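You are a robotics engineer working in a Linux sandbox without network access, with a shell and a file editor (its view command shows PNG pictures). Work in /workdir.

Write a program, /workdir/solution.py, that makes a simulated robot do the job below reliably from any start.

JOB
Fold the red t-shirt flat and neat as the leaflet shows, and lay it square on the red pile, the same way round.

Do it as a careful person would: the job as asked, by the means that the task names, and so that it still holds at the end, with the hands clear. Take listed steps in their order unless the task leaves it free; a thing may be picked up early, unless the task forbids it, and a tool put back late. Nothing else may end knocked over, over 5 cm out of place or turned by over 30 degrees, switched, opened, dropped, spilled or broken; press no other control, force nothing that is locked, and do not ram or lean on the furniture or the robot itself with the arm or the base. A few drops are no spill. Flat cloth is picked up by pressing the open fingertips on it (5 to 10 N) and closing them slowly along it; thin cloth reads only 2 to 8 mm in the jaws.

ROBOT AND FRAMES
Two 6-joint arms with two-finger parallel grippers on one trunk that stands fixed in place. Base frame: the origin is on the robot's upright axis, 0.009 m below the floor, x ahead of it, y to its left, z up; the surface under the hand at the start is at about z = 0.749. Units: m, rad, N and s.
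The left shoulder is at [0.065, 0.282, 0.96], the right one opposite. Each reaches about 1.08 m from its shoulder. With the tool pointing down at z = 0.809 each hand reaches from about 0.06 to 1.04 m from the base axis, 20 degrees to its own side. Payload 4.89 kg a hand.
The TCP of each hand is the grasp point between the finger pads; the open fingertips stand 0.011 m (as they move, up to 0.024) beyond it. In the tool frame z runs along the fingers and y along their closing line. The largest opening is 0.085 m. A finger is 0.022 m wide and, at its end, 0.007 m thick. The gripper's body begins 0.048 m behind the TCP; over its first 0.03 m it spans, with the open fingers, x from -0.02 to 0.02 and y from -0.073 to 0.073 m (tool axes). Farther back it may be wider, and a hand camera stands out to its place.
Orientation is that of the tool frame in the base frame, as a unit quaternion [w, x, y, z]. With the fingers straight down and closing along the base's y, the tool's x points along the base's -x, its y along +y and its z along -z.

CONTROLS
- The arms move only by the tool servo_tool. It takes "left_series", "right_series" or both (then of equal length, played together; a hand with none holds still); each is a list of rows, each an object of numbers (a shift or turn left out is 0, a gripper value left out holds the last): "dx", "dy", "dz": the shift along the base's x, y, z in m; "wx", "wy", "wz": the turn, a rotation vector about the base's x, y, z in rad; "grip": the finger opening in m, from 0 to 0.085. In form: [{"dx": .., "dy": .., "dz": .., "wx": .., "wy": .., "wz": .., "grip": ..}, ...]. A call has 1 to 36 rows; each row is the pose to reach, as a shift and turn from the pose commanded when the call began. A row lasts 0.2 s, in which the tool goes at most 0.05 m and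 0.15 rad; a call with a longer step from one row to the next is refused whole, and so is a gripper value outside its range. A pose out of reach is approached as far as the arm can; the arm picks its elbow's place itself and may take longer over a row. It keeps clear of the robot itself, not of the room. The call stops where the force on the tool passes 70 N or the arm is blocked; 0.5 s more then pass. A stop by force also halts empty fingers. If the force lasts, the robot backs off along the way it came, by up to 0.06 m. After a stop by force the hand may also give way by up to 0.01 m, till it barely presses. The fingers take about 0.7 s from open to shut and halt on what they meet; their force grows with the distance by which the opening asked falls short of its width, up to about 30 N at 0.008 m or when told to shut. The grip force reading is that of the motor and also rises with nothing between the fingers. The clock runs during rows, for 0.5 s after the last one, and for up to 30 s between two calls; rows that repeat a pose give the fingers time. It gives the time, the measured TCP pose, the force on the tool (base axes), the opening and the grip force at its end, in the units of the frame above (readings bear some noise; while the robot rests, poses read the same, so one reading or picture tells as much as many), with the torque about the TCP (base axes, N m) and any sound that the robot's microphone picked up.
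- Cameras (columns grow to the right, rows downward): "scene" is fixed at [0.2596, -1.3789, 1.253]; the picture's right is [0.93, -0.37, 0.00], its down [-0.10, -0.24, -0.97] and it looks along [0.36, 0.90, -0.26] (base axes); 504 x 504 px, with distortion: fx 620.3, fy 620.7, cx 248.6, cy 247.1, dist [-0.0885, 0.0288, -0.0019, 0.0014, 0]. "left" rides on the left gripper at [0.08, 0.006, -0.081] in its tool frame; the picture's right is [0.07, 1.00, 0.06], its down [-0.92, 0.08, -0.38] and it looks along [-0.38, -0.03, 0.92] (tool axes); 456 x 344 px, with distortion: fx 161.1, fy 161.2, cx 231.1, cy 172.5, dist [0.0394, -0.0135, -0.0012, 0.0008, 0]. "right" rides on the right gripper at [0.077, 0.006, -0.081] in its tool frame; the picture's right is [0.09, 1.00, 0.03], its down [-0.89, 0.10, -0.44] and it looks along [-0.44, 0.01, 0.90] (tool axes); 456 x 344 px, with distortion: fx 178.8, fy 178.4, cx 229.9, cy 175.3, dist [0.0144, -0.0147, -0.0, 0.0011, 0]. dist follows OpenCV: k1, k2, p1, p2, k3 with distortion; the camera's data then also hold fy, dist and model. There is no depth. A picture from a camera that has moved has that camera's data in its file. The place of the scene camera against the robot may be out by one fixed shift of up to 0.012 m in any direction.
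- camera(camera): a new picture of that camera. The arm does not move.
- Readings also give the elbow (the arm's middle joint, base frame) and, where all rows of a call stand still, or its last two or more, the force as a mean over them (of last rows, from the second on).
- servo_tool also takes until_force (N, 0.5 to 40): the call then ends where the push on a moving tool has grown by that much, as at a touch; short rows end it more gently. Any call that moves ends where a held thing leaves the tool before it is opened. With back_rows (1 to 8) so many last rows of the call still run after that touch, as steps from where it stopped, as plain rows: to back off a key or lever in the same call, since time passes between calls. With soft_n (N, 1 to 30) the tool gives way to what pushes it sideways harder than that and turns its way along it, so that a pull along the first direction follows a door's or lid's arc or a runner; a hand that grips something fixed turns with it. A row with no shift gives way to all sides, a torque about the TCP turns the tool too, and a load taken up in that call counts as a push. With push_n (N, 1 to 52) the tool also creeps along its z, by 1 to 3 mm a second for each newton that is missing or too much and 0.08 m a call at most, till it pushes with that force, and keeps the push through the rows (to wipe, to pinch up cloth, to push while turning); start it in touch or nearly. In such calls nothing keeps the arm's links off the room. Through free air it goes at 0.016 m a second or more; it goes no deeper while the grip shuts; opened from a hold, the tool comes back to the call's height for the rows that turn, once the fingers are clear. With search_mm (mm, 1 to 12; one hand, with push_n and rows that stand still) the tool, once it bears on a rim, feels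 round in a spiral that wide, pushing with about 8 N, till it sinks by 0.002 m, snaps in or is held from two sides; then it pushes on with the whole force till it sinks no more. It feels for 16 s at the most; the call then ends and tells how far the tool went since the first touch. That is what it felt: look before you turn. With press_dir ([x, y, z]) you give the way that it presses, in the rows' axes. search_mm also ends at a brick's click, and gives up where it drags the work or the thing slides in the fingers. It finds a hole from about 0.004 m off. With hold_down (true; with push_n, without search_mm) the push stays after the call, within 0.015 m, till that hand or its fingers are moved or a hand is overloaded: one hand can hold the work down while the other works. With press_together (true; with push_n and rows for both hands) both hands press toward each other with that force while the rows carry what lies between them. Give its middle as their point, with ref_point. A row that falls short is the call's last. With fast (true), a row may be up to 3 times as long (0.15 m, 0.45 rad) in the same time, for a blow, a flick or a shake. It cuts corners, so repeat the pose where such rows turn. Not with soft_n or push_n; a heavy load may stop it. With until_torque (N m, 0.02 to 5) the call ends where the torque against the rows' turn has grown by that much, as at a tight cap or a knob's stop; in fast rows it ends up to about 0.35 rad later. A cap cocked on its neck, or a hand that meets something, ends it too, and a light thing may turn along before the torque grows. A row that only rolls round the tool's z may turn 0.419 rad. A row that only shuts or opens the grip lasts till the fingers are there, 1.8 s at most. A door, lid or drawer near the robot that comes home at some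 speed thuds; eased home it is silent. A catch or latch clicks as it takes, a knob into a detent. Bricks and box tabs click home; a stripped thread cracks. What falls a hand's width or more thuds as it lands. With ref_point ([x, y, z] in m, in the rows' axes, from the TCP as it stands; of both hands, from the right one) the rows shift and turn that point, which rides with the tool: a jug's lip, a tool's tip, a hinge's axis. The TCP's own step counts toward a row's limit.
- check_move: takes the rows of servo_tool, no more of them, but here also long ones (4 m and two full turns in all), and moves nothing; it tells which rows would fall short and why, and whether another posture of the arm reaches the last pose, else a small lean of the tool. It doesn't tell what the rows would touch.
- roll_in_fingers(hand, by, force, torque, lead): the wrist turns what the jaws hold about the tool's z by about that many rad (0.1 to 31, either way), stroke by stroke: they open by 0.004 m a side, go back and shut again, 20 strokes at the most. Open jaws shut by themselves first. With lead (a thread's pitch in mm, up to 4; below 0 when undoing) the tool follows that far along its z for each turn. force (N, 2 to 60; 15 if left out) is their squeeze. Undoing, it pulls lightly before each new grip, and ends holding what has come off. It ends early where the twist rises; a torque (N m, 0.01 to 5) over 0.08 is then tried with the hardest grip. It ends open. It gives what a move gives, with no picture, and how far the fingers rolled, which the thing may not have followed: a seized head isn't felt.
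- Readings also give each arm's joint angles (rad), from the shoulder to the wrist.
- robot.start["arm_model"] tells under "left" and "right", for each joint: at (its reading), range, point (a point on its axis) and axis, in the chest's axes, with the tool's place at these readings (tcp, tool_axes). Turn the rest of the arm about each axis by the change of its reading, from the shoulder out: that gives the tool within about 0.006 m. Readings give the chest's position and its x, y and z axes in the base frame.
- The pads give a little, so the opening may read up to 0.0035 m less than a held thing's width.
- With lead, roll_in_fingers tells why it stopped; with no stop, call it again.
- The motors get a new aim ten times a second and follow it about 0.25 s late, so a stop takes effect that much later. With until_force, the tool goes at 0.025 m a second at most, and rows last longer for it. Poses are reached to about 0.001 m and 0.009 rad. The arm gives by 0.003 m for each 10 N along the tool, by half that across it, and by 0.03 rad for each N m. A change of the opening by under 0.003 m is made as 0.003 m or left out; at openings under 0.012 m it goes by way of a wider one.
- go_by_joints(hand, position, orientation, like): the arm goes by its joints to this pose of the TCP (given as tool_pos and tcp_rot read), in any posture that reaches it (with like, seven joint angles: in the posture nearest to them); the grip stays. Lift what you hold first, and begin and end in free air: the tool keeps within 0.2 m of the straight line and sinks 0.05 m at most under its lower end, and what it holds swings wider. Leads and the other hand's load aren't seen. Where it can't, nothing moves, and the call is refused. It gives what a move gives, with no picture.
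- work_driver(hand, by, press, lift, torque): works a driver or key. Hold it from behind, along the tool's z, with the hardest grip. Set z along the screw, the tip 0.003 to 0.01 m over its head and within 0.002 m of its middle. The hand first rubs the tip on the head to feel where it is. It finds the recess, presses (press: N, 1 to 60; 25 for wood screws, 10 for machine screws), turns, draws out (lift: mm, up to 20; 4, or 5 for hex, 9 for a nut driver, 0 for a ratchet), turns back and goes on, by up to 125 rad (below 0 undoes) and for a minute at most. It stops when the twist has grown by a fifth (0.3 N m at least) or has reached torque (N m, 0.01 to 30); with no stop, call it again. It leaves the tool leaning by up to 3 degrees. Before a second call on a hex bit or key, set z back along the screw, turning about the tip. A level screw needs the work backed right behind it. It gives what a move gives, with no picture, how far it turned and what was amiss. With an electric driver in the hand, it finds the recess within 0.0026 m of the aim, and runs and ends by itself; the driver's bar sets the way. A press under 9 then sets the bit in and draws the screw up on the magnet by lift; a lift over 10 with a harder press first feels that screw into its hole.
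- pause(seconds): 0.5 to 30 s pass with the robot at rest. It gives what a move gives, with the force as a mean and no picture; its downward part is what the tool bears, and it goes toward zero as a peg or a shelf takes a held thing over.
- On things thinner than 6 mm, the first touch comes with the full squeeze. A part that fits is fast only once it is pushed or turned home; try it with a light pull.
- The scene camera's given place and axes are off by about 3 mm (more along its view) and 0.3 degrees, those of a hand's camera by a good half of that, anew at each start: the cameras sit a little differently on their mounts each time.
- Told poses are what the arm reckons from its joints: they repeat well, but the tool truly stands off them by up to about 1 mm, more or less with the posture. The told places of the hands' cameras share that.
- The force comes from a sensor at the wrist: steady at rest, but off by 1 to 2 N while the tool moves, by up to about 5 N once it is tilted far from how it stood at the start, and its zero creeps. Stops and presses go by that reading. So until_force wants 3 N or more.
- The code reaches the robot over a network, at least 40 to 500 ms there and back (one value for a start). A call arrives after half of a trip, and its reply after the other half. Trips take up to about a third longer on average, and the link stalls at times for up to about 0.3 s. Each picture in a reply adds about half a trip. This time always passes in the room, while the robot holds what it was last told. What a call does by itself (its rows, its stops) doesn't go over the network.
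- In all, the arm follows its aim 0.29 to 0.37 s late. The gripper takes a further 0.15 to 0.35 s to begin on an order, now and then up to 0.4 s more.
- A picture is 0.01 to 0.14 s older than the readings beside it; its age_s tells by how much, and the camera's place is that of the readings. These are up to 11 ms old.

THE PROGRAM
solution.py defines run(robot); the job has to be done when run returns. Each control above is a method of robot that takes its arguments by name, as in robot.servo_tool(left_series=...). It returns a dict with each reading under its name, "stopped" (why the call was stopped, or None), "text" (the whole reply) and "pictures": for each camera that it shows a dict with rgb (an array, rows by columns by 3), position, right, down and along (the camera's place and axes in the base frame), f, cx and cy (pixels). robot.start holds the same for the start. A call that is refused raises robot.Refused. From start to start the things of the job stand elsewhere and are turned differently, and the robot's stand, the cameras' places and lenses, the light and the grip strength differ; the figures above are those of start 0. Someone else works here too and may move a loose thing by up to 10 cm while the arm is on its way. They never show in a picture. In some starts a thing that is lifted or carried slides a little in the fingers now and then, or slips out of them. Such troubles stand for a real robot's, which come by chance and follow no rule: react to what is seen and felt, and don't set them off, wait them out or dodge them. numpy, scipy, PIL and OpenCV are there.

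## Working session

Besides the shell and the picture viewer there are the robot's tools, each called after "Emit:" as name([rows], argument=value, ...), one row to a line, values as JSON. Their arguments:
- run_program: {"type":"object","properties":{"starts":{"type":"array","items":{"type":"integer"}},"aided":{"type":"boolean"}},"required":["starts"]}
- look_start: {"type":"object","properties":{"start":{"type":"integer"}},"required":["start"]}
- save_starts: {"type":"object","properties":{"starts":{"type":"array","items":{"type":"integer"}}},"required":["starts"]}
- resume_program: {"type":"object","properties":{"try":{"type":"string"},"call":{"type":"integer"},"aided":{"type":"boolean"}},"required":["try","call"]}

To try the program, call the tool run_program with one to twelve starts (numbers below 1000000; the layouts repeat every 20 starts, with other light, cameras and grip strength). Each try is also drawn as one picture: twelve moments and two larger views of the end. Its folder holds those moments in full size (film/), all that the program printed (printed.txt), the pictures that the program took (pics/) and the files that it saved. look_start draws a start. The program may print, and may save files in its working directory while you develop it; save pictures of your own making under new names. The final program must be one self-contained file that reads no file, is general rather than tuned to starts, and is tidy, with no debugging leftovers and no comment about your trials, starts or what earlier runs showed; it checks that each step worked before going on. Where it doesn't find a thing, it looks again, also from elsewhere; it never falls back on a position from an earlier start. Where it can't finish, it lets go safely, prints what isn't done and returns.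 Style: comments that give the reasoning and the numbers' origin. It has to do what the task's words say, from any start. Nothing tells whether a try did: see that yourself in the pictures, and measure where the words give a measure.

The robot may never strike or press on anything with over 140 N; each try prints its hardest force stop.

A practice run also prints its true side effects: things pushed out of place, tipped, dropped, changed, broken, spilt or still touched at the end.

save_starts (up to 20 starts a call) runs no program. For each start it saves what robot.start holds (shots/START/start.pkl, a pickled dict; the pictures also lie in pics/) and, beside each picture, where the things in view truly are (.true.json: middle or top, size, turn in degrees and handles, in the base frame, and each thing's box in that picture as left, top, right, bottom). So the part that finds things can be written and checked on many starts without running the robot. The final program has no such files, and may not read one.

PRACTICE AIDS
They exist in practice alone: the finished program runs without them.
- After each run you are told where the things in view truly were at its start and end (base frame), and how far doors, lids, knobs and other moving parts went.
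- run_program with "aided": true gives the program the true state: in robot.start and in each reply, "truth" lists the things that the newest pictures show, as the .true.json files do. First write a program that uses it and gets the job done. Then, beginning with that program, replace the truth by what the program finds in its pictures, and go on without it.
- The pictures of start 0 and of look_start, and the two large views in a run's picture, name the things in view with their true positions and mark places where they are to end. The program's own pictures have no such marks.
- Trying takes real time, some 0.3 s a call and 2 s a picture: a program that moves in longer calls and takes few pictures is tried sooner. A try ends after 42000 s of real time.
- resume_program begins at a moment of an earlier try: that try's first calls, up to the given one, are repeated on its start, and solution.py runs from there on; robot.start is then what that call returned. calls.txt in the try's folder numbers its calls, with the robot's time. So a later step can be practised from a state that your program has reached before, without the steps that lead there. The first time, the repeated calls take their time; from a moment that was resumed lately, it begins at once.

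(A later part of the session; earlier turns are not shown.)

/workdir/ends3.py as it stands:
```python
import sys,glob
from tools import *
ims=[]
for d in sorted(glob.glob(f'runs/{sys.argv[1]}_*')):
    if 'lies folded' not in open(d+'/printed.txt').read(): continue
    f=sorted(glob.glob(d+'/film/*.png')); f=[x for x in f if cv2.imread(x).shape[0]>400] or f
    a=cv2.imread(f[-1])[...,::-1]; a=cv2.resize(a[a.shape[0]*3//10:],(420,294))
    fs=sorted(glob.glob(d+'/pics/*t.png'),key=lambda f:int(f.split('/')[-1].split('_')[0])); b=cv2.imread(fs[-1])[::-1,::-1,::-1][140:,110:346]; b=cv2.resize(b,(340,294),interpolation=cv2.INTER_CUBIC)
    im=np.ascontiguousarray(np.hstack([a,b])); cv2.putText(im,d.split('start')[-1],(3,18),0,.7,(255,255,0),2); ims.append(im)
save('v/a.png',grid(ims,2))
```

```bash
cd /workdir && python3 ends3.py 056 | head -30; cat runs/056_start667/calls.txt | cut -c1-200
```

```text
1 2.8 s servo_tool
2 3.0 s camera
3 3.3 s camera
4 6.3 s servo_tool
5 6.5 s camera
6 6.8 s camera
7 9.8 s servo_tool
8 10.1 s camera
9 10.4 s camera
10 10.7 s camera
11 21.6 s servo_tool
12 26.1 s servo_tool
13 27.5 s servo_tool
14 37.0 s servo_tool
15 42.0 s servo_tool
16 43.5 s servo_tool
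17 47.8 s servo_tool
18 48.0 s camera
19 52.0 s servo_tool
20 52.2 s camera
21 55.7 s servo_tool
22 55.9 s camera
23 60.6 s servo_tool
24 60.8 s camera
25 68.8 s servo_tool
26 69.0 s camera
27 69.3 s camera
28 71.3 s servo_tool
29 72.7 s servo_tool
30 75.4 s servo_tool
31 81.7 s servo_tool
32 84.0 s servo_tool
33 90.2 s servo_tool
34 94.6 s servo_tool
35 96.9 s servo_tool
36 101.8 s servo_tool
37 102.0 s camera
38 107.1 s servo_tool
39 107.3 s camera
40 111.6 s servo_tool
41 111.8 s camera
42 116.1 s servo_tool
43 116.3 s camera
44 120.2 s servo_tool
45 124.9 s servo_tool
46 126.3 s servo_tool
47 131.1 s servo_tool
```

View /workdir/v/a.png

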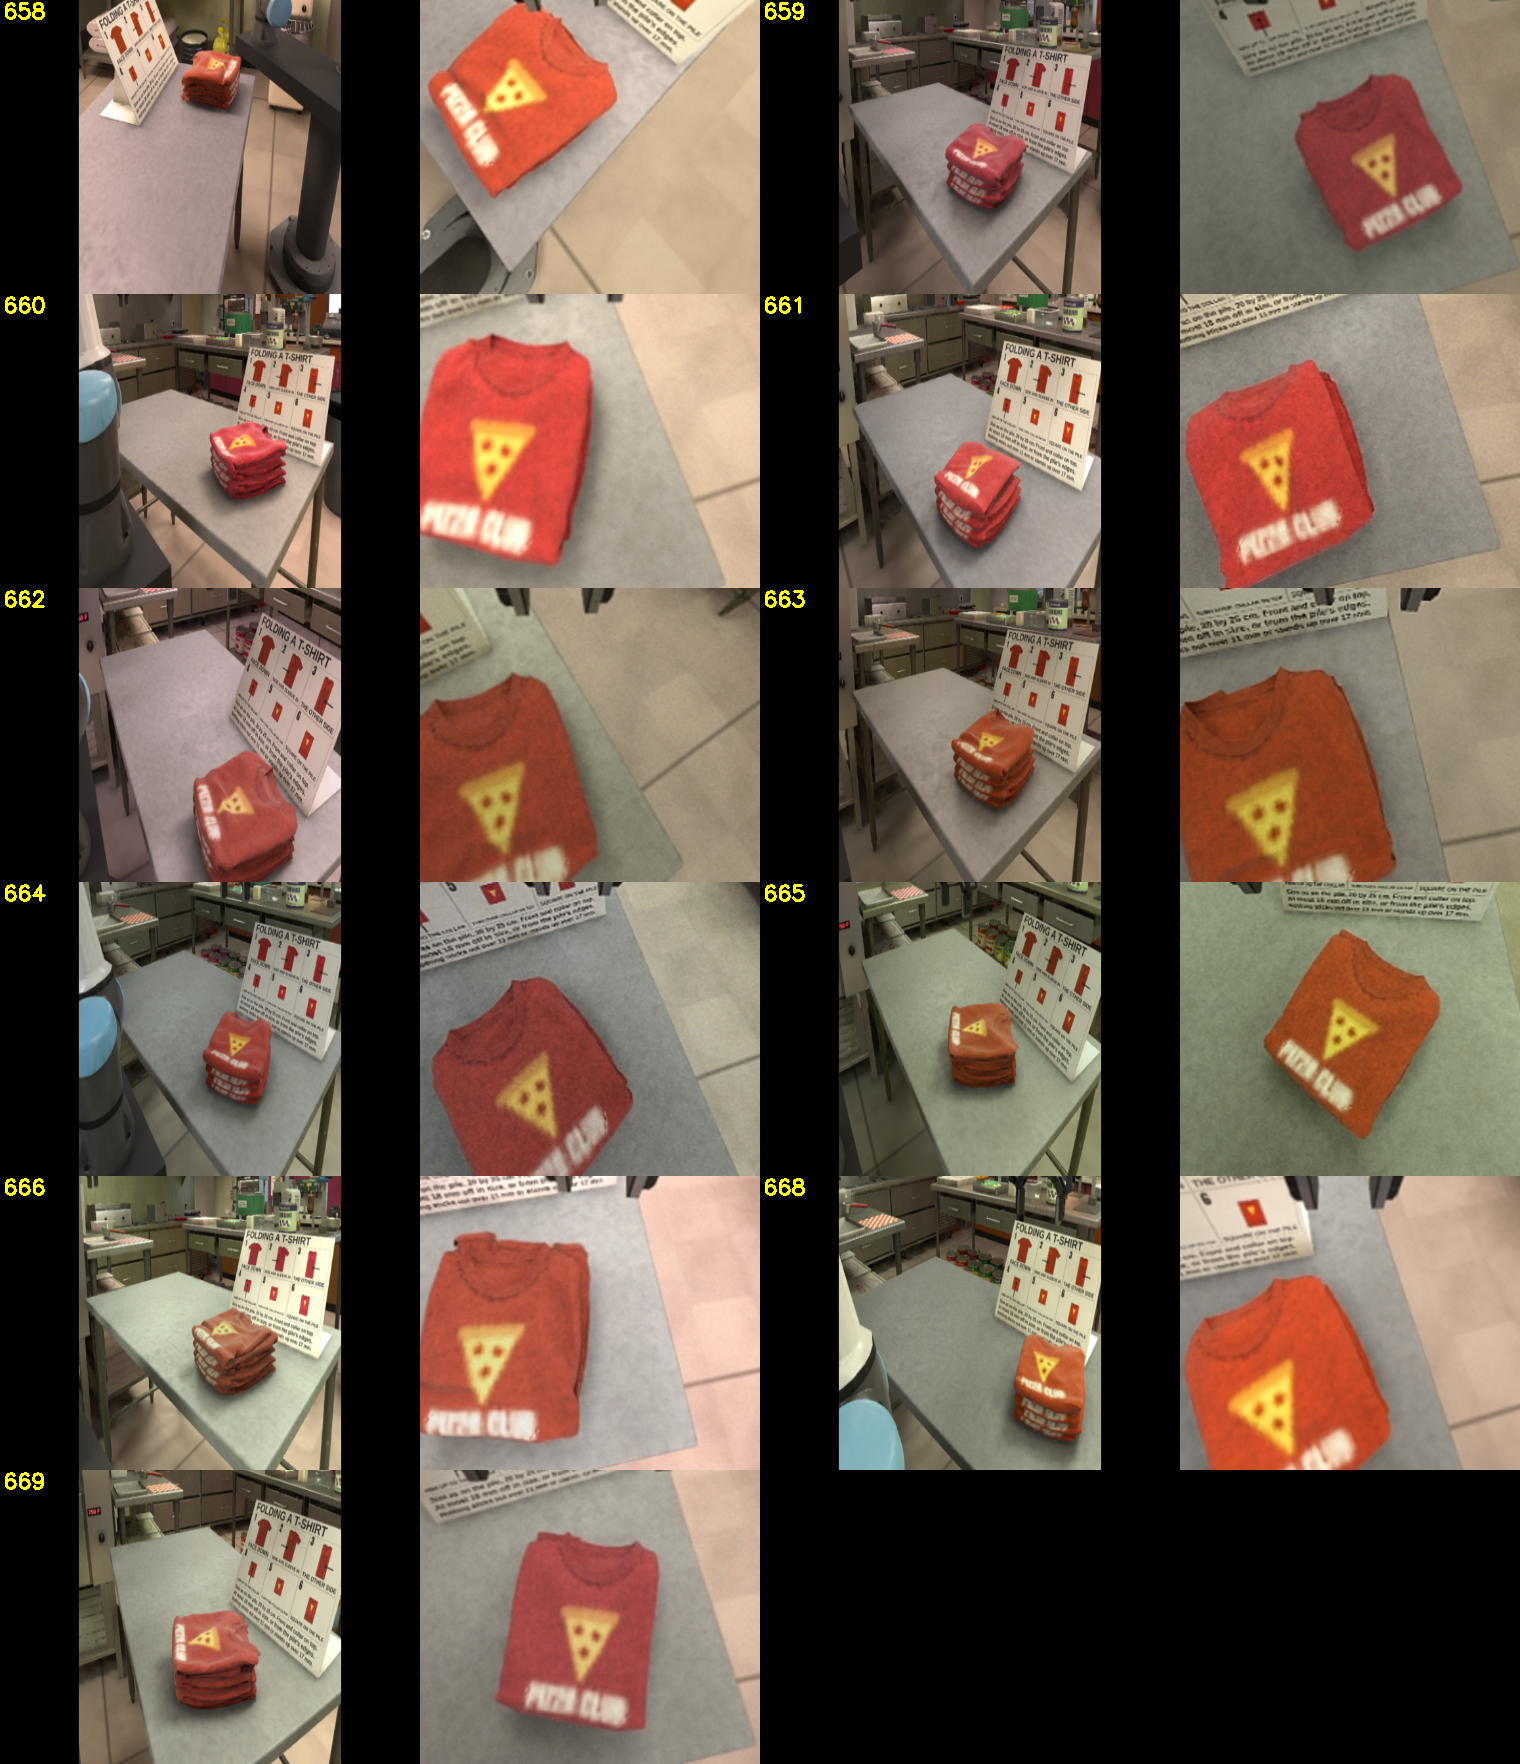

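View /workdir/runs/056_start667/film.png

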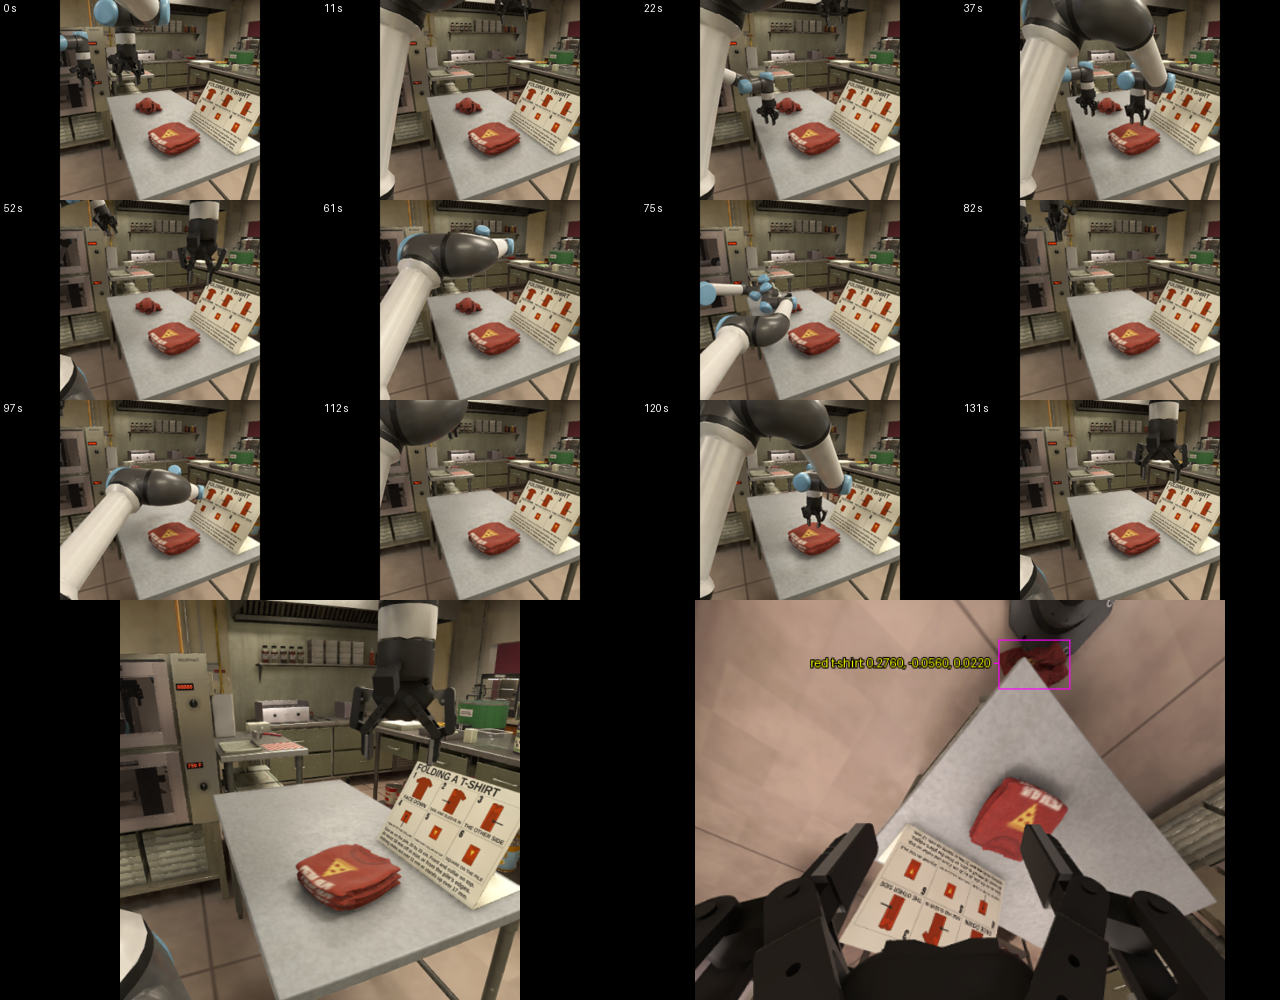

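```bash
cd /workdir && cat src/f_moves.py
```

```text
# ---------------------------------------------------------------- the tracks of each step
#
# Each step is laid out in the shirt's frame, so that it can be tried on paper for any place
# on the table. A track begins where the finger on the cloth stands during the pinch.

BITE = 0.025                   # from the cloth's edge to that finger
LAYER = 0.0028                 # fingertips on the flat shirt's two layers stand 5.6 mm high
SLOPE_SHARE = 0.55
HANG = LENGTH + 0.035          # held this high by any edge, the shirt clears the table
WIDEST_HOLD = 0.56             # from a cuff to the far corner of the hem, less the bites
LET_GO_LEAN = np.radians(35)   # fingers that point back along the cloth leave its edge flat
CREASE_OPENING = 0.056         # the eight layers of the last crease bulge further out
CREASE_HELD = 0.022            # how far that crease comes to lie behind the fingertips
CREASE_SPAN = FOLDED_SIZE[1] - 2 * BITE
FROM_HEM = np.array([(1, 0), (1, 0)])       # the ways in which two pinches sweep the cloth
FROM_SIDES = np.array([(0, -1), (0, 1)])
UNMOVED = Frame((0, 0), 0)


def corner_bite(angle):
    """The bite along a corner's middle line: a sharp corner needs more for the finger to stand on
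    cloth, while at a blunt one more would catch what lies behind it."""
    return BITE * min(0.85 / np.sin(angle / 2), 1.2)


def pinch_pose(spot, z, inward, layers=2, opening=PINCH_OPENING):
    """Open fingers with one tip on a spot of the cloth. They lean so that the other tip,
    beyond the cloth's edge, is just clear of the table."""
    slope = (SLOPE_SHARE * layers * LAYER) / opening
    return pose_at(spot - inward * opening / 2, z + 0.005, inward, slope * inward)


def carried(before, after, stages):
    """Stages between two pairs of poses, in which the pair turns about its middle as one body."""
    pairs = np.array([before, after])
    middles = pairs[..., :2].mean(1, keepdims=True)
    pairs[..., :2] -= middles
    turn = wrap(angle_of(pairs[1, 0]) - angle_of(pairs[0, 0]))
    pairs[1, :, 3] = pairs[0, :, 3] + turn + wrap(pairs[1, :, 3] - pairs[0, :, 3] - turn)
    poses = np.zeros((2, stages, 6))
    for k, share in enumerate(np.linspace(0, 1, stages + 2)[1:-1]):
        for pair, middle, weight, angle in zip(pairs, middles, (1 - share, share), turn * np.array([share, share - 1])):
            axes = Frame((0, 0), angle).axes
            poses[:, k] += weight * np.c_[middle + pair[:, :2] @ axes, pair[:, 2],
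                                          pair[:, 3] + angle, pair[:, 4:] @ axes]
    return poses


def joined(first, second, stages=3):
    """Two pairs of tracks, with the carry from the one to the other."""
    first, second = np.array(first), np.array(second)
    return np.concatenate([first, carried(first[:, -1], second[:, 0], stages), second], 1)


def take_tracks(frame, z, spots, inward):
    """Pinch the cloth's edge at these spots and raise it a little."""
    return [[pinch_pose(spot, z, into), pose_at(spot, z + 0.04, into)]
            for spot, into in zip(frame.world(spots), inward @ frame.axes)]


def lay_tracks(frame, z, span=2 * (HALF_WIDTH - BITE) + 0.005, closing=FROM_HEM):
    """Lay the hanging shirt down a 45 degree slope, so that it trails behind the hands."""
    end = BITE - TOP
    stages = ((end + HANG, HANG, 0), (end + HANG / 2, HANG / 2, 0), (end + 0.05, 0.045, 0.7), (end, 0.016, 0.7))
    return [[pose_at(frame.world((along, side * span / 2)), z + height, across @ frame.axes,
                     share * LET_GO_LEAN * frame.axes[0]) for along, height, share in stages]
            for side, across in zip((1, -1), closing)]


def shake_tracks(z, frame, take, span, widest):
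    """Lift the shirt, draw the hands apart (stage 5) and lay it down. How far they get is not
    known beforehand, so the tracks hold the lay at the widest and at the narrowest."""
    narrow = joined(take, lay_tracks(frame, z, span, FROM_SIDES), 2)
    return np.concatenate([narrow[:, :5], lay_tracks(frame, z, widest, FROM_SIDES), narrow[:, -1:]], 1)


def fold_tracks(spots, landings, z, layers, stages):
    """Carry cloth over a crease. The arc is a quarter flatter than a circle, or it would lift the crease."""
    return [[pinch_pose(spot, z, unit(landing - spot), layers)]
            + [pose_at(spot + (landing - spot) * (1 - np.cos(np.pi * share)) / 2,
                       z + 0.005 + share * (2 * layers * LAYER + 0.003)
                       + 0.375 * np.linalg.norm(landing - spot) * np.sin(np.pi * share),
                       landing - spot, share * LET_GO_LEAN * unit(spot - landing))
               for share in np.linspace(0, 1, stages)[1:]] for spot, landing in zip(spots, landings)]


def skewed(tracks, angle, mirrored=True):
    """Tracks with the pinch turned about the finger on the cloth. A fold mirrors the cloth, so
    that the hand ends turned as far the other way."""
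    tracks = np.array(tracks)
    first, turn = tracks[..., 0, :], Frame((0, 0), angle)
    to_finger = PINCH_OPENING / 2 * np.moveaxis(heading(first[..., 3] + np.pi / 2), 0, -1)
    first[..., :2] += to_finger - turn.world(to_finger)
    first[..., 4:] = turn.world(first[..., 4:])
    tracks[..., 3] += angle * np.cos(np.linspace(0, np.pi * mirrored, tracks.shape[-2]))
    return tracks


# How pinches may be turned, so that an arm can lean out to reach: a corner of the hem all the
# way round from one of its edges to the other.
HEM_SKEWS = dict(turns=np.outer((-1, 1), (0, 0.7, 1.15, 1.6)), turning=functools.partial(skewed, mirrored=False))


def side_skews(side):
    """The same for a side fold. Turned far toward the collar, the pinch at the hem would take a pleat
    in place of a free edge, and the flap would then not turn over."""
    return dict(turns=[side * np.array([0, -0.2, -0.4, 0.4, 0.8]), (0, -0.4, -0.8, 0.4, 0.8)],
                turning=skewed, reluctance=15)


def within_edges(sight, spot, *outward):
    """The spot, moved till it is one bite from the true edges in these directions."""
    for direction in outward if sight else ():
        spot = sight.edge(spot, direction) - BITE * direction
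    return spot


def side_tracks(frame, z, side, sight=None, stages=3, second=False):
    """One hand takes the hem's corner, the other the cuff near its upper corner.

    The second crease is measured from where the first truly lies, so that they run parallel.
    """
    up, out = frame.axes * [[1], [side]]
    hem, cuff = frame.world(HALF_OUTLINE[[0, 3]] * [1, side])
    if sight:
        cuff = sight.rim[np.argmax(sight.rim @ (out + 0.25 * up))]
    spots = np.array([within_edges(sight, hem + BITE * (up - out), out, -up),
                      within_edges(sight, cuff - 0.012 * up, out) - (0 if sight else BITE) * out])
    along = frame.local(spots)[:, 0]
    opposite = frame.world(np.c_[along, -side * crease(along)])
    if second and sight:
        opposite = np.array([sight.edge(point, -out) if sight.on_table(point) else point for point in opposite])
    across = unit(out - TAPER * up)
    beyond = (spots - opposite) @ across - 2 * crease(along)
    return fold_tracks(spots, spots - 2 * np.outer(beyond, across), z, 2, stages)


def hem_tracks(frame, z, sight=None, stages=3):
    """Both hands take the hem by the creases and lay it just beyond the collar's top. It draws
    level when the shirt is turned over, because it then goes round the outside of the bend."""
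    spots = np.array([within_edges(sight, frame.world((BITE - TOP, side * (crease(-TOP) - BITE))),
                                   side * frame.axes[1], -frame.axes[0]) for side in (1, -1)])
    landings = frame.world(np.c_[np.full(2, TOP + 0.007 - BITE), frame.local(spots)[:, 1]])
    return fold_tracks(spots, landings, z, 4, stages)


def lift_tracks(frame, z, sight=None):
    """Peel the folded shirt off the table by its last crease, where the fingers clamp the flaps too."""
    up, left = frame.axes
    spots = [within_edges(sight, frame.world((BITE + 0.007, side * CREASE_SPAN / 2)), -up, side * left) + 0.003 * up
             for side in (1, -1)]
    return [[pinch_pose(spot, z, up, 8, CREASE_OPENING)]
            + [pose_at(spot + along * up, z + height, up) for along, height in ((0.04, 0.13), (0.16, 0.3))]
            for spot in spots]


def pile_tracks(pile, z, span=CREASE_SPAN):
    """Draw the hanging shirt from the pile's far edge to its near one, which turns it over."""
    hang = TOP - CREASE_HELD
    stages = ((hang - 0.11, hang + 0.03, 0), (hang + 0.01, hang + 0.018, 0), (hang / 2 + 0.005, hang / 2 + 0.014, 0.3),
              (0.025, 0.04, 0.85), (0, 0.02, 1))
    return [[pose_at(pile.world((CREASE_HELD - FOLDED_SIZE[0] / 2 + along, side * span / 2)), z + height,
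                     -pile.axes[0], share * 0.5 * LET_GO_LEAN * pile.axes[0]) for along, height, share in stages]
            for side in (-1, 1)]


def going_with(tracks):
    """Tracks as a step that follows the cloth: its frame takes points to where their cloth is slid."""
    tracks = np.array(tracks)
    return lambda moved, z: np.concatenate([moved.world(tracks[..., :2]), tracks[..., 2:4] + (0, moved.angle),
                                            tracks[..., 4:] @ moved.axes], -1)


def slide_track(frames, z, spot=(0, 0), closing=np.pi / 2):
    """Fingertips that press on a spot of a thing, and shift and turn with it through these frames."""
    return [pose_at(at.world(spot), z + 0.005, heading(at.angle + closing)) for at in frames]
```

```bash
cd /workdir && wc src/*.py; sed -n 1,420p src/g_job.py
```

```text
    96    366   2831 src/a_head.py
   286   1841  13944 src/b_vision.py
    66    331   3394 src/base0.py
   586   3886  32254 src/c_arms.py
   156    984   8397 src/d_shirt.py
    46    250   2202 src/dev.py
    11     24    549 src/e1.py
    11     35    553 src/e2.py
    81    270   5364 src/e3.py
     8     18    472 src/e4.py
   178   1021   9193 src/e_scout.py
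   178   1390   9482 src/f_moves.py
   743   4658  40474 src/g_job.py
    16     68   1376 src/x1.py
    53    291   2804 src/x2.py
    18     83   1182 src/x3.py
    40    388   2841 src/x4.py
    32    281   2198 src/x5.py
    22    137   1407 src/x6.py
    38    217   1654 src/x7.py
    17    122   1070 src/x8.py
  2682  16661 143641 total


# ---------------------------------------------------------------- handling cloth

HELD_WIDTH = 0.001             # empty jaws read 0; the task gives 2 mm at least for cloth
WHOLE_CREASE = 0.005           # all eight layers read 6 to 8 mm in the jaws, four about 4 mm
BRISK = 0.08                   # m a row, for lifting
DOWN = [0, 0, -1]


class Fingers:
    """Pressing, pinching and letting go."""

    def __init__(self, hands, scout):
        self.hands, self.scout, self.room = hands, scout, hands.room

    def holding(self):
        return [hand for hand in HANDS if HELD_WIDTH < self.hands.width(hand) < 0.028]

    def touching_height(self, pose, opening, thickness):
        """A pose's height when the higher finger meets the cloth or the lower one the table."""
        tool_x, tool_y, tool_z = np.abs(rotation_of(pose)[2])
        return (self.room.z + max(thickness - tool_y * opening / 2, tool_y * (opening / 2 + 0.007))
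                + 0.011 * tool_x - tip_rise(opening) * tool_z)

    def press(self, sight, plan, opening, thickness, force):
        """Set the open fingertips on the cloth, after a last look that it has not been moved."""
        hands = self.hands
        poses = {hand: track[0].copy() for hand, track in plan.items()}
        _, above = self.scout.planner.plan([[raised(pose, HOVER)] for pose in poses.values()],
                                           pressed=(), orders=[tuple(plan)], held=True)
        hands.go({hand: track[0] for hand, track in above.items()}, opening, plan)
        if sight:
            self.scout.check_unmoved(sight, poses)
        unloaded = {hand: hands.force(hand)[2] for hand in poses}
        for pose in poses.values():
            pose[2] = self.touching_height(pose, opening, thickness) - 0.001
        hands.follow({hand: [raised(pose, 0.025), pose] for hand, pose in poses.items()}, [ROW_SHIFT, 0.013])
        for rows in (3, 3, 5, 8, 12, 20):
            if all(hands.force(hand)[2] - unloaded[hand] > 2.5 for hand in poses):
                return
            hands.play({hand: np.array([hands.pose[hand]] * rows) for hand in poses}, push_n=force, press_dir=DOWN)
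        raise Setback('the fingertips met nothing')

    def pinch(self, sight, plan, layers, opening=PINCH_OPENING):
        """Take the cloth's edge at the start of each hand's track.

        One finger presses on the cloth and stays there while the other, just clear of the
        table, sweeps the edge up against it. So the rest of the shirt does not move. With no
        sight of an edge, both fingers close on the spot between them.
        """
        hands = self.hands
        sweeps = dict.fromkeys(plan, np.zeros(6))
        for hand, track in plan.items() if sight else ():
            closing = rotation_of(track[0])[:, 1]
            inward = np.sign(np.diff(sight.depth(track[0][:2] + np.outer((-0.02, 0.02), closing[:2]))))
            sweeps[hand] = np.r_[inward * closing * opening / 2, 0, 0, 0]
        self.press(sight, plan, opening, layers * LAYER, PRESS_N)
        # The fingers lag the arm by about a row.
        shut, moved = np.array([[0, 0, 1, 2, 3, 4, 5, 5], [0, 0, 0, 1, 2, 3, 4, 5]]) / 5
        hands.play({hand: hands.pose[hand] + np.outer(moved, sweeps[hand]) for hand in plan},
                   opening * (1 - shut), push_n=PRESS_N, press_dir=DOWN)
        self.check_hold(plan)

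    def slide(self, sight, plan, thickness, force):
        """Press on something with the fingers wide apart and take it along the tracks."""
        hands = self.hands
        self.press(sight, plan, WIDE_OPEN, thickness, force)
        level = {}
        for hand, track in plan.items():
            heights = np.array([self.touching_height(pose, WIDE_OPEN, thickness) for pose in track])
            level[hand] = np.c_[track[:, :2], hands.pose[hand][2] + heights - heights[0], track[:, 3:]][1:]
        hands.follow(level, 0.02, push_n=force, press_dir=DOWN)

    def check_hold(self, plan):
        if set(self.holding()) != set(plan):
            raise Setback('a hand has no cloth in it')

    def let_go(self, holders, opening=0.03):
        """Open at least that far and draw the fingers back along themselves, then up, as far as there is room."""
        hands = self.hands
        tracks = hands.within_reach({hand: [hands.pose[hand], *withdrawn(hands.pose[hand])] for hand in holders})
        rows = hands.blend(tracks, [ROW_SHIFT, 0.023, ROW_SHIFT])
        gaps = hands.clearance(rows)
        roomy = np.minimum.accumulate(gaps) > min(gaps[0], 0) - 0.005
        hands.play(hands.eased({hand: poses[roomy] for hand, poses in rows.items()}),
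                   np.clip(max(map(hands.width, holders)), opening, WIDE_OPEN))


def stages_of(plan, first, last=None):
    return {hand: track[first:last] for hand, track in plan.items()}


class Shirt:
    """What is remembered about the shirt from one look to the next."""

    def __init__(self):
        self.frame = UNMOVED       # where it was last laid
        self.laid_by = None        # 'tips' or 'hem'
        self.folds = 0             # made since then
        self.hem_lays = 0          # since it was last shaken or lay smooth
        self.slides = 0            # since it was last lifted
        self.setbacks = 0          # in a row


class Skill:
    """A part of the job. All parts share the robot and what is known of the room and the shirt."""

    def __init__(self, fingers, shirt):
        self.fingers, self.shirt, self.scout = fingers, shirt, fingers.scout
        self.hands, self.room, self.planner = fingers.hands, fingers.room, fingers.scout.planner


# ---------------------------------------------------------------- sliding the shirt within reach

SLIDE_COST = 6.0               # what it is worth not to have to shift the shirt or the pile
LONGEST_PUSH = 0.22            # flat cloth buckles when 0.27 m of it are pushed ahead of the fingers


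class Slider(Skill):
    """The skill that the others build on: where a step is out of reach, the shirt is slid first."""

    def slide_way(self, outline, goal, share):
        """Five frames that take the shirt this share of the way to a goal, swerving as little as
        keeps it on the table and off the other things; or None."""
        pivot, frames = outline.mean(0), [UNMOVED]
        swerves = np.array(sorted(square(0.06, 0.01), key=np.linalg.norm))
        for part in np.linspace(0, share, 5)[1:]:
            spots = pivot + part * (goal.world(pivot) - pivot) + swerves
            frames.extend(self.room.places(outline, [part * goal.angle], spots)[0][:1])
        return frames if len(frames) == 5 else None

    def slide_plan(self, outline, frames):
        """How to press on a shirt so that it follows these frames without buckling, or None."""
        room, planner, rim = self.room, self.planner, outline[::8]
        settings = dict(pressed=range(len(frames)))
        closings = np.radians([90, 45, 135, 0])
        if np.linalg.norm(rim - rim.mean(0), axis=1).max() < 0.18:
            return planner.best([(0, 0, closing) for closing in closings],
                                lambda closing: [slide_track(frames, room.z, rim.mean(0), closing)], **settings)[1]
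        spots = rim.mean(0) + square(0.28, 0.04)
        spots = spots[[cv2.pointPolygonTest(rim.astype(np.float32), tuple(spot), True) > 0.05 for spot in spots]]
        if len(spots) < 2:
            return None
        tracks = np.array([[slide_track(frames, room.z, spot, closing) for closing in closings] for spot in spots])
        left, right = (planner.alone(hand, tracks, **settings) for hand in HANDS)
        # For each spot and bit of the rim: how far that is pushed ahead of it, or borne along beside it.
        way = angle_of((frames[3].world(rim) - frames[1].world(rim)).T) - frames[2].angle
        ahead, aside = (dot(rim - spots[:, None], heading(angle).T) for angle in (way, way + np.pi / 2))
        burdens = np.maximum(ahead, 0.7 * np.abs(aside))
        options = []
        for k, j in itertools.permutations(range(len(spots)), 2):
            burden, crossed = np.minimum(burdens[k], burdens[j]).max(), (spots[j] - spots[k]) @ frames[2].axes[:, 1]
            if burden < LONGEST_PUSH and np.linalg.norm(spots[k] - spots[j]) > 0.15:
                options.append((left[k].min() + right[j].min(), 40 * burden + 5 * crossed,
                                [tracks[k, left[k].argmin()], tracks[j, right[j].argmin()]]))
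        return planner.best(options, lambda pair: pair, tries=4, **settings)[1]

    def slide_goals(self, outline, step, worth=IMPOSSIBLE, **settings):
        """Moves of the shirt after which a step costs less than `worth`, the move included; best first."""
        room, planner, pivot = self.room, self.planner, outline.mean(0)
        # An open shirt wrinkles when it is turned; creases stiffen a folded one.
        limpness = 12 if cv2.contourArea(outline.astype(np.float32)) > 0.62 * SHIRT_AREA else 2.5
        goals = {}
        for turn in np.radians(sorted(range(-168, 181, 12), key=abs)):
            if limpness * abs(turn) > (min(goals.values()) if len(goals) > 2 else worth):
                break
            places, costs = room.places(outline, [turn])
            costs += [limpness * abs(turn) + 8 * np.linalg.norm(at.world(pivot) - pivot) for at in places]
            places, costs = places[costs < worth], costs[costs < worth]
            cost, _, place = planner.best(zip(planner.step_costs(places, step, **settings), costs, places),
                                          lambda place: step(place, room.z), tries=5, **settings)
            if cost < min(worth, IMPOSSIBLE):
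                goals[place] = cost
        return sorted(goals, key=goals.get)

    def fetch(self, sight, step, state=None, pile=None, **settings):
        """Slide the shirt as far toward a good place for a step as the hands can go with it; False if
        there is none. `state` says how far it is folded, and `pile` where the pile is going to stand."""
        shirt = self.shirt
        if not state and shirt.slides > 3:
            return False       # a crumpled shirt may only be bunching up under the fingers
        outline = shirt.frame.world(folded_outline(*state)) if state else sight.rim
        with self.room.imagine(pile=pile or self.room.pile):
            goals = self.slide_goals(outline, step, **settings)
        for some in (goals[:3], goals[3:]):
            for share, goal in itertools.product((1, 0.6, 0.35, 0.2), some):
                frames = self.slide_way(outline, goal, share)
                plan = frames and self.slide_plan(outline, frames)
                if plan:
                    self.fingers.slide(sight, plan, LAYER * min(2 * SHIRT_AREA / sight.area, 8), 5)
                    self.scout.shirt_at = frames[-1].world(outline.mean(0))
                    shirt.frame = Frame(frames[-1].world(shirt.frame.centre), shirt.frame.angle + frames[-1].angle)
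                    shirt.slides += 1
                    return True
        return False


# ---------------------------------------------------------------- spreading it face down

SHAKEN_OUTLINE = resample(np.array([(-TOP, 0.29), (TOP - 0.05, HALF_WIDTH), (TOP - 0.05, -HALF_WIDTH), (-TOP, -0.29)]))
WELL_LAID = 0.026              # a smooth shirt's outline fits within 22 mm
ASKEW = (0, 0.4, -0.4)         # how far a corner may be pinched off its best line, in rad


class Spreader(Slider):
    """Shakes the heap out till the hem shows, and lays the shirt down by that."""

    def tips(self, sight):
        """Pairs of places to take a crumpled shirt by, best first: sharp corners far apart.

        A corner beside the print is part of the chest, not of a cuff or the hem. What hung
        lowest in the last shake is a true end of the shirt, and taking it brings a new shape.
        Chance has a say, so that a choice that has failed is not made for ever.
        """
        found = []
        for k, angle, inward in sight.corners(148):
            on_chest = (np.linalg.norm(sight.pizza - sight.rim[k], axis=1) < 0.058).sum() > 20
            found.append((sight.rim[k] + corner_bite(angle) * inward, inward, 0.05 * angle + 0.1 * on_chest))
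        pairs = [[np.array(part) for part in zip(*pair)] for pair in itertools.combinations(found, 2)]

        def dislike(pair):
            spots, _, flaws = pair
            novelty = self.hands.chance.uniform(0, 0.1 * self.shirt.setbacks)
            if self.shirt.laid_by == 'tips':
                novelty += 2 * self.shirt.frame.local(spots)[:, 0].max() + self.hands.chance.uniform(0, 0.06)
            return flaws.sum() - np.linalg.norm(spots[0] - spots[1]) - novelty

        return [pair[:2] for pair in sorted(pairs, key=dislike)]

    def lift(self, sight, plan, layers, frame, by):
        """Pinch the shirt and carry it to where it hangs free, ready to be laid out in a frame."""
        self.fingers.pinch(sight, plan, layers)
        self.shirt.frame, self.shirt.laid_by, self.shirt.folds, self.shirt.slides = frame, by, 0, 0
        self.scout.shirt_at = frame.centre
        self.hands.follow(stages_of(plan, 1, 5), [0.02, BRISK, BRISK, BRISK])
        self.fingers.check_hold(plan)

    def shaking_places(self):
        """Options for laying down a shirt that hangs from two tips: a frame, and how far the hands may part."""
        room, planner = self.room, self.planner
        frames, further = room.places(SHAKEN_OUTLINE, room.headings(15))
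        # Where the table is too short for the widest hold, a slacker one still opens the heap.
        holds = WIDEST_HOLD * np.array([1, 0.8])
        rough = np.transpose([planner.step_costs(frames, functools.partial(lay_tracks, span=hold), pressed=())
                              for hold in holds])
        frames, further, rough = (part[rough.min(1) < IMPOSSIBLE] for part in (frames, further, rough))
        # What trails some 0.3 m behind the hands is to be taken next.
        further += np.minimum(20, planner.step_costs(frames, lambda frame, z: take_tracks(
            frame, z, [(0.08, 0.17), (0.08, -0.17)], [(-1, 0)] * 2)))
        # It should also hang over the table, in case it slips, and have room to turn out wide.
        outposts = [(-0.1, 0.3), (-0.1, -0.3), (TOP + 0.06, 0)]
        further += [20 * np.maximum(0.08 - room.free(frame.world(outposts)), 0).sum()
                    + 2 * abs(frame.axes[1] @ unit(frame.centre)) for frame in frames]
        return [(rough[k, j], further[k] + 100 * (WIDEST_HOLD - hold), frame, hold)
                for (k, frame), (j, hold) in itertools.product(enumerate(frames), enumerate(holds))]

    def shake_out(self, sight):
        """Take two tips, pull the cloth taut between them and lay it down again."""
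        hands, planner, z = self.hands, self.planner, self.room.z
        places = self.shaking_places()
        for rank, (spots, inward) in enumerate(self.tips(sight)[:6]):
            take = take_tracks(UNMOVED, z, spots, inward)
            if planner.plan(take, turns=ASKEW)[0] > IMPOSSIBLE:
                if rank == 0 and self.fetch(sight, going_with(take)):
                    return
                continue
            span, line = max(np.linalg.norm(spots[0] - spots[1]) - 0.02, 0.33), angle_of(spots[0] - spots[1])
            options = [(rough, further + 0.5 * abs(wrap(frame.angle + order * np.pi / 2 - line)),
                        (frame, take[::order], min(span, hold), hold))
                       for rough, further, frame, hold in places for order in (1, -1)]
            _, plan, option = planner.best(options, lambda option: shake_tracks(z, *option), turns=ASKEW)
            if plan:
                break
        else:
            return self.hang_from_one_hand(sight)
        self.shirt.hem_lays = 0
        self.lift(sight, plan, 3, option[0], 'tips')
        hands.follow(stages_of(plan, 5, 6), 0.005, until_force=4)
        # The cloth takes about 130 N a metre, so 24 mm less leaves 1 N of pull.
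        span = np.linalg.norm((hands.pose['left'] - hands.pose['right'])[:2]) - 0.024
        tracks = np.array(lay_tracks(self.shirt.frame, z, span))
        tracks[..., 3] = [track[5:9, 3] for track in plan.values()]
        hands.follow(planner.demand(tracks, pressed=(), orders=[tuple(plan)], held=True))
        self.fingers.let_go(plan)

    def hang_from_one_hand(self, sight):
        """For a shirt that two hands cannot take."""
        options = [(0, angle, ([sight.rim[k] + corner_bite(angle) * inward], [inward]))
                   for k, angle, inward in sight.corners(170)]
        plan = self.planner.best(options, lambda corner: take_tracks(UNMOVED, self.room.z, *corner), turns=ASKEW)[1]
        if not plan:
            raise GiveUp('the shirt is out of reach')
        self.fingers.pinch(sight, plan, 3)
        self.trail(*plan)

    def trail(self, hand):
        """Lay a shirt that hangs from one hand down at length, where both its ends can be taken."""
        room, planner = self.room, self.planner
        frames, further = room.places(resample(Frame((0, 0), 0, (0.64, 0.24)).corners()), room.headings(30))
        further += np.minimum(20, planner.step_costs(frames, lambda frame, z: take_tracks(
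            frame, z, [(TOP, 0), (-TOP, 0)], [(-1, 0), (1, 0)])))
        _, plan, frame = planner.best([(0, cost, frame) for cost, frame in zip(further, frames)],
                                      lambda frame: lay_tracks(frame, room.z, 0)[:1],
                                      tries=100, pressed=(), orders=[(hand,)])
        if not plan:
            raise GiveUp('there is no place within reach to lay the shirt down')
        self.shirt.laid_by, self.shirt.hem_lays, self.shirt.slides = None, 0, 0
        self.scout.shirt_at = frame.centre
        self.hands.go({hand: plan[hand][0]}, None, plan)
        self.hands.follow(stages_of(plan, 1))
        self.fingers.let_go(plan)

    def folding_places(self, angles, spots=None):
        """Options for laying the shirt by its hem, with what the steps that follow would cost there."""
        room, planner = self.room, self.planner
        frames, narrow = room.places(OUTLINE, angles, spots)
        rough = planner.step_costs(frames, lay_tracks, pressed=())
        frames, narrow, rough = (part[rough < IMPOSSIBLE] for part in (frames, narrow, rough))
        # With the collar pointing the pile's way, the arms would cross in turning the shirt over.
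        narrow += [SLIDE_COST * (frame.axes[0] @ room.pile.axes[0] > 0.15) for frame in frames]
        # A shirt that sets out hanging over the pile brushes it, which tucks the sleeves under.
        hanging = [(TOP + 0.08, across) for across in (-0.2, 0, 0.2)]
        narrow += [10 * (room.pile.outside(frame.world(hanging)).min() < 0) for frame in frames]
        steps = [(functools.partial(side_tracks, side=side), side_skews(side)) for side in (1, -1)]
        steps += [(hem_tracks, {}), (lift_tracks, {})]
        # A step that is out of reach costs a slide, which suits the shirt less while it lies open.
        most = SLIDE_COST * np.array([4, 4, 1, 1])
        costs = np.transpose([planner.step_costs(frames, step, **how) for step, how in steps]).clip(max=most)
        # The rough costs ignore the other arm, so the promising places are planned in full.
        best = np.inf
        for k in np.argsort(rough + narrow + costs.sum(1)):
            if rough[k] + narrow[k] + costs[k].sum() < best + 1.5:
                rough[k] = planner.plan(lay_tracks(frames[k], room.z), pressed=())[0]
                planned = [planner.plan(step(frames[k], room.z), **how)[0] for step, how in steps]
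                costs[k] = np.minimum(planned, most)
                best = min(best, rough[k] + narrow[k] + costs[k].sum())
        return list(zip(rough, narrow + costs.sum(1), frames))

    def places_around(self, frame):
        """Options between those of the coarse search. In a tight corner a centimetre can save a slide."""
        return self.folding_places(frame.angle + np.radians(np.arange(-10, 11, 5)),
                                   frame.world(OUTLINE.mean(0) + square(0.06, 0.012)))

    def lay_by_hem(self, sight, hem):
        """Take the hem's corners, let the shirt hang and lay it face down."""
        planner, z = self.planner, self.room.z
        lying = Frame(hem.mean(0), angle_of(hem[1] - hem[0]) + np.pi / 2)
        up, left = lying.axes
        spots = np.array([within_edges(sight, corner + BITE * (up - side * left), side * left, -up)
                          for corner, side in zip(hem, (1, -1))])
        # A shake leaves the collar end flopped over on top. If that shows no print, it covers the front.
        flopped = self.shirt.laid_by == 'tips' and lying.local(sight.rim)[:, 0].max() < 0.74 * LENGTH
        way = -1 if sight.shows_front(up) or flopped and len(sight.pizza) < SPECK else 1

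        def tracks(frame, moved=UNMOVED):
            return joined(take_tracks(moved, z, spots, FROM_HEM @ lying.axes),
                          lay_tracks(frame, z, closing=way * FROM_HEM)[::way], 2)

        def choose(options):
            return planner.best([(rough, further + 1 - way * up @ frame.axes[0], frame)
                                 for rough, further, frame in options], tracks, **HEM_SKEWS)

        angles, places = self.room.headings(15), []
        handy = way * up @ heading(angles) > -0.3
        for some in (angles[handy], angles[~handy]):
            found = self.folding_places(some)
            places += found
            cost, plan, frame = choose(found)
            if plan and cost > 3 * SLIDE_COST:
                finer = choose(self.places_around(frame))
                cost, plan, frame = finer if finer[0] < cost else (cost, plan, frame)
            if plan:
                self.shirt.hem_lays += 1
                self.lift(sight, plan, 2, frame, 'hem')
                self.hands.follow(stages_of(plan, 5))
                self.fingers.let_go(plan)
                return
        # A shirt that happens to lie flat and face down can be folded where it is.
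        frame, misfit = sight.fit(OUTLINE, Frame(lying.world((TOP, 0)), lying.angle))
        if way > 0 and misfit < WELL_LAID:
            self.shirt.frame, self.shirt.laid_by = frame, 'hem'
            return
        frame = planner.best(places, lambda frame: lay_tracks(frame, z), pressed=())[2]
        if not frame:
            raise GiveUp('too little of the table is within reach to spread the shirt')
        if not self.fetch(sight, lambda moved, z: tracks(frame, moved), **HEM_SKEWS):
            self.shake_out(sight)


# ---------------------------------------------------------------- folding it

# How far the shirt is folded: which sides are in, and whether the hem is up.
FLAT, SIDES_IN, HALVED = ((), False), ((1, -1), False), ((1, -1), True)
STATES = (FLAT, ((1,), False), ((-1,), False), SIDES_IN, HALVED)


class Folder(Slider):
    """The leaflet's three folds."""

    def recognise(self, sight):
        """How far the shirt is folded, or None if it is not in order.

        A twisted shirt does not fit within 50 mm. A flat one that is neither twisted nor well
        laid is worth laying once more, unless it had to be slid: it would be again.
        """
        shirt = self.shirt
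        fits = [(0.035, 1, None, shirt.frame)]
        for state in STATES if shirt.laid_by == 'hem' else ():
            outline = folded_outline(*state)
            if 0.8 - OVERHANG < sight.area / cv2.contourArea(outline.astype(np.float32)) < 1.25:
                frame, misfit = sight.fit(outline, shirt.frame)
                # A side that hangs over the table's rim looks like a folded one, so the folds made count too.
                expected = misfit < 0.035 and len(state[0]) + state[1] == shirt.folds
                fits.append((misfit - 0.01 * expected, misfit, state, frame))
        _, misfit, state, shirt.frame = min(fits, key=lambda fit: fit[0])
        if misfit < WELL_LAID:
            shirt.hem_lays = 0
        return None if state == FLAT and misfit > WELL_LAID and shirt.hem_lays < 2 and not shirt.slides else state
```

```bash
cd /workdir && ls runs/056_start667 runs/056_start667/film runs/056_start667/pics
```

```text
runs/056_start667:
calls.txt
film
film.png
pics
printed.txt
solution.py

runs/056_start667/film:
00_0s.png
01_11s.png
02_22s.png
03_37s.png
04_52s.png
05_61s.png
06_75s.png
07_82s.png
08_97s.png
09_112s.png
10_120s.png
11_131s.png

runs/056_start667/pics:
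000_left.json
000_left.png
000_right.json
000_right.png
000_scene.json
000_scene.png
002_left.json
002_left.png
003_right.json
003_right.png
006_left.json
006_left.png
007_right.json
007_right.png
009_left.json
009_left.png
010_right.json
010_right.png
011_scene.json
011_scene.png
023_right.json
023_right.png
026_left.json
026_left.png
028_left.json
028_left.png
031_right.json
031_right.png
034_right.json
034_right.png
035_left.json
035_left.png
049_left.json
049_left.png
052_left.json
052_left.png
055_right.json
055_right.png
057_left.json
057_left.png
```

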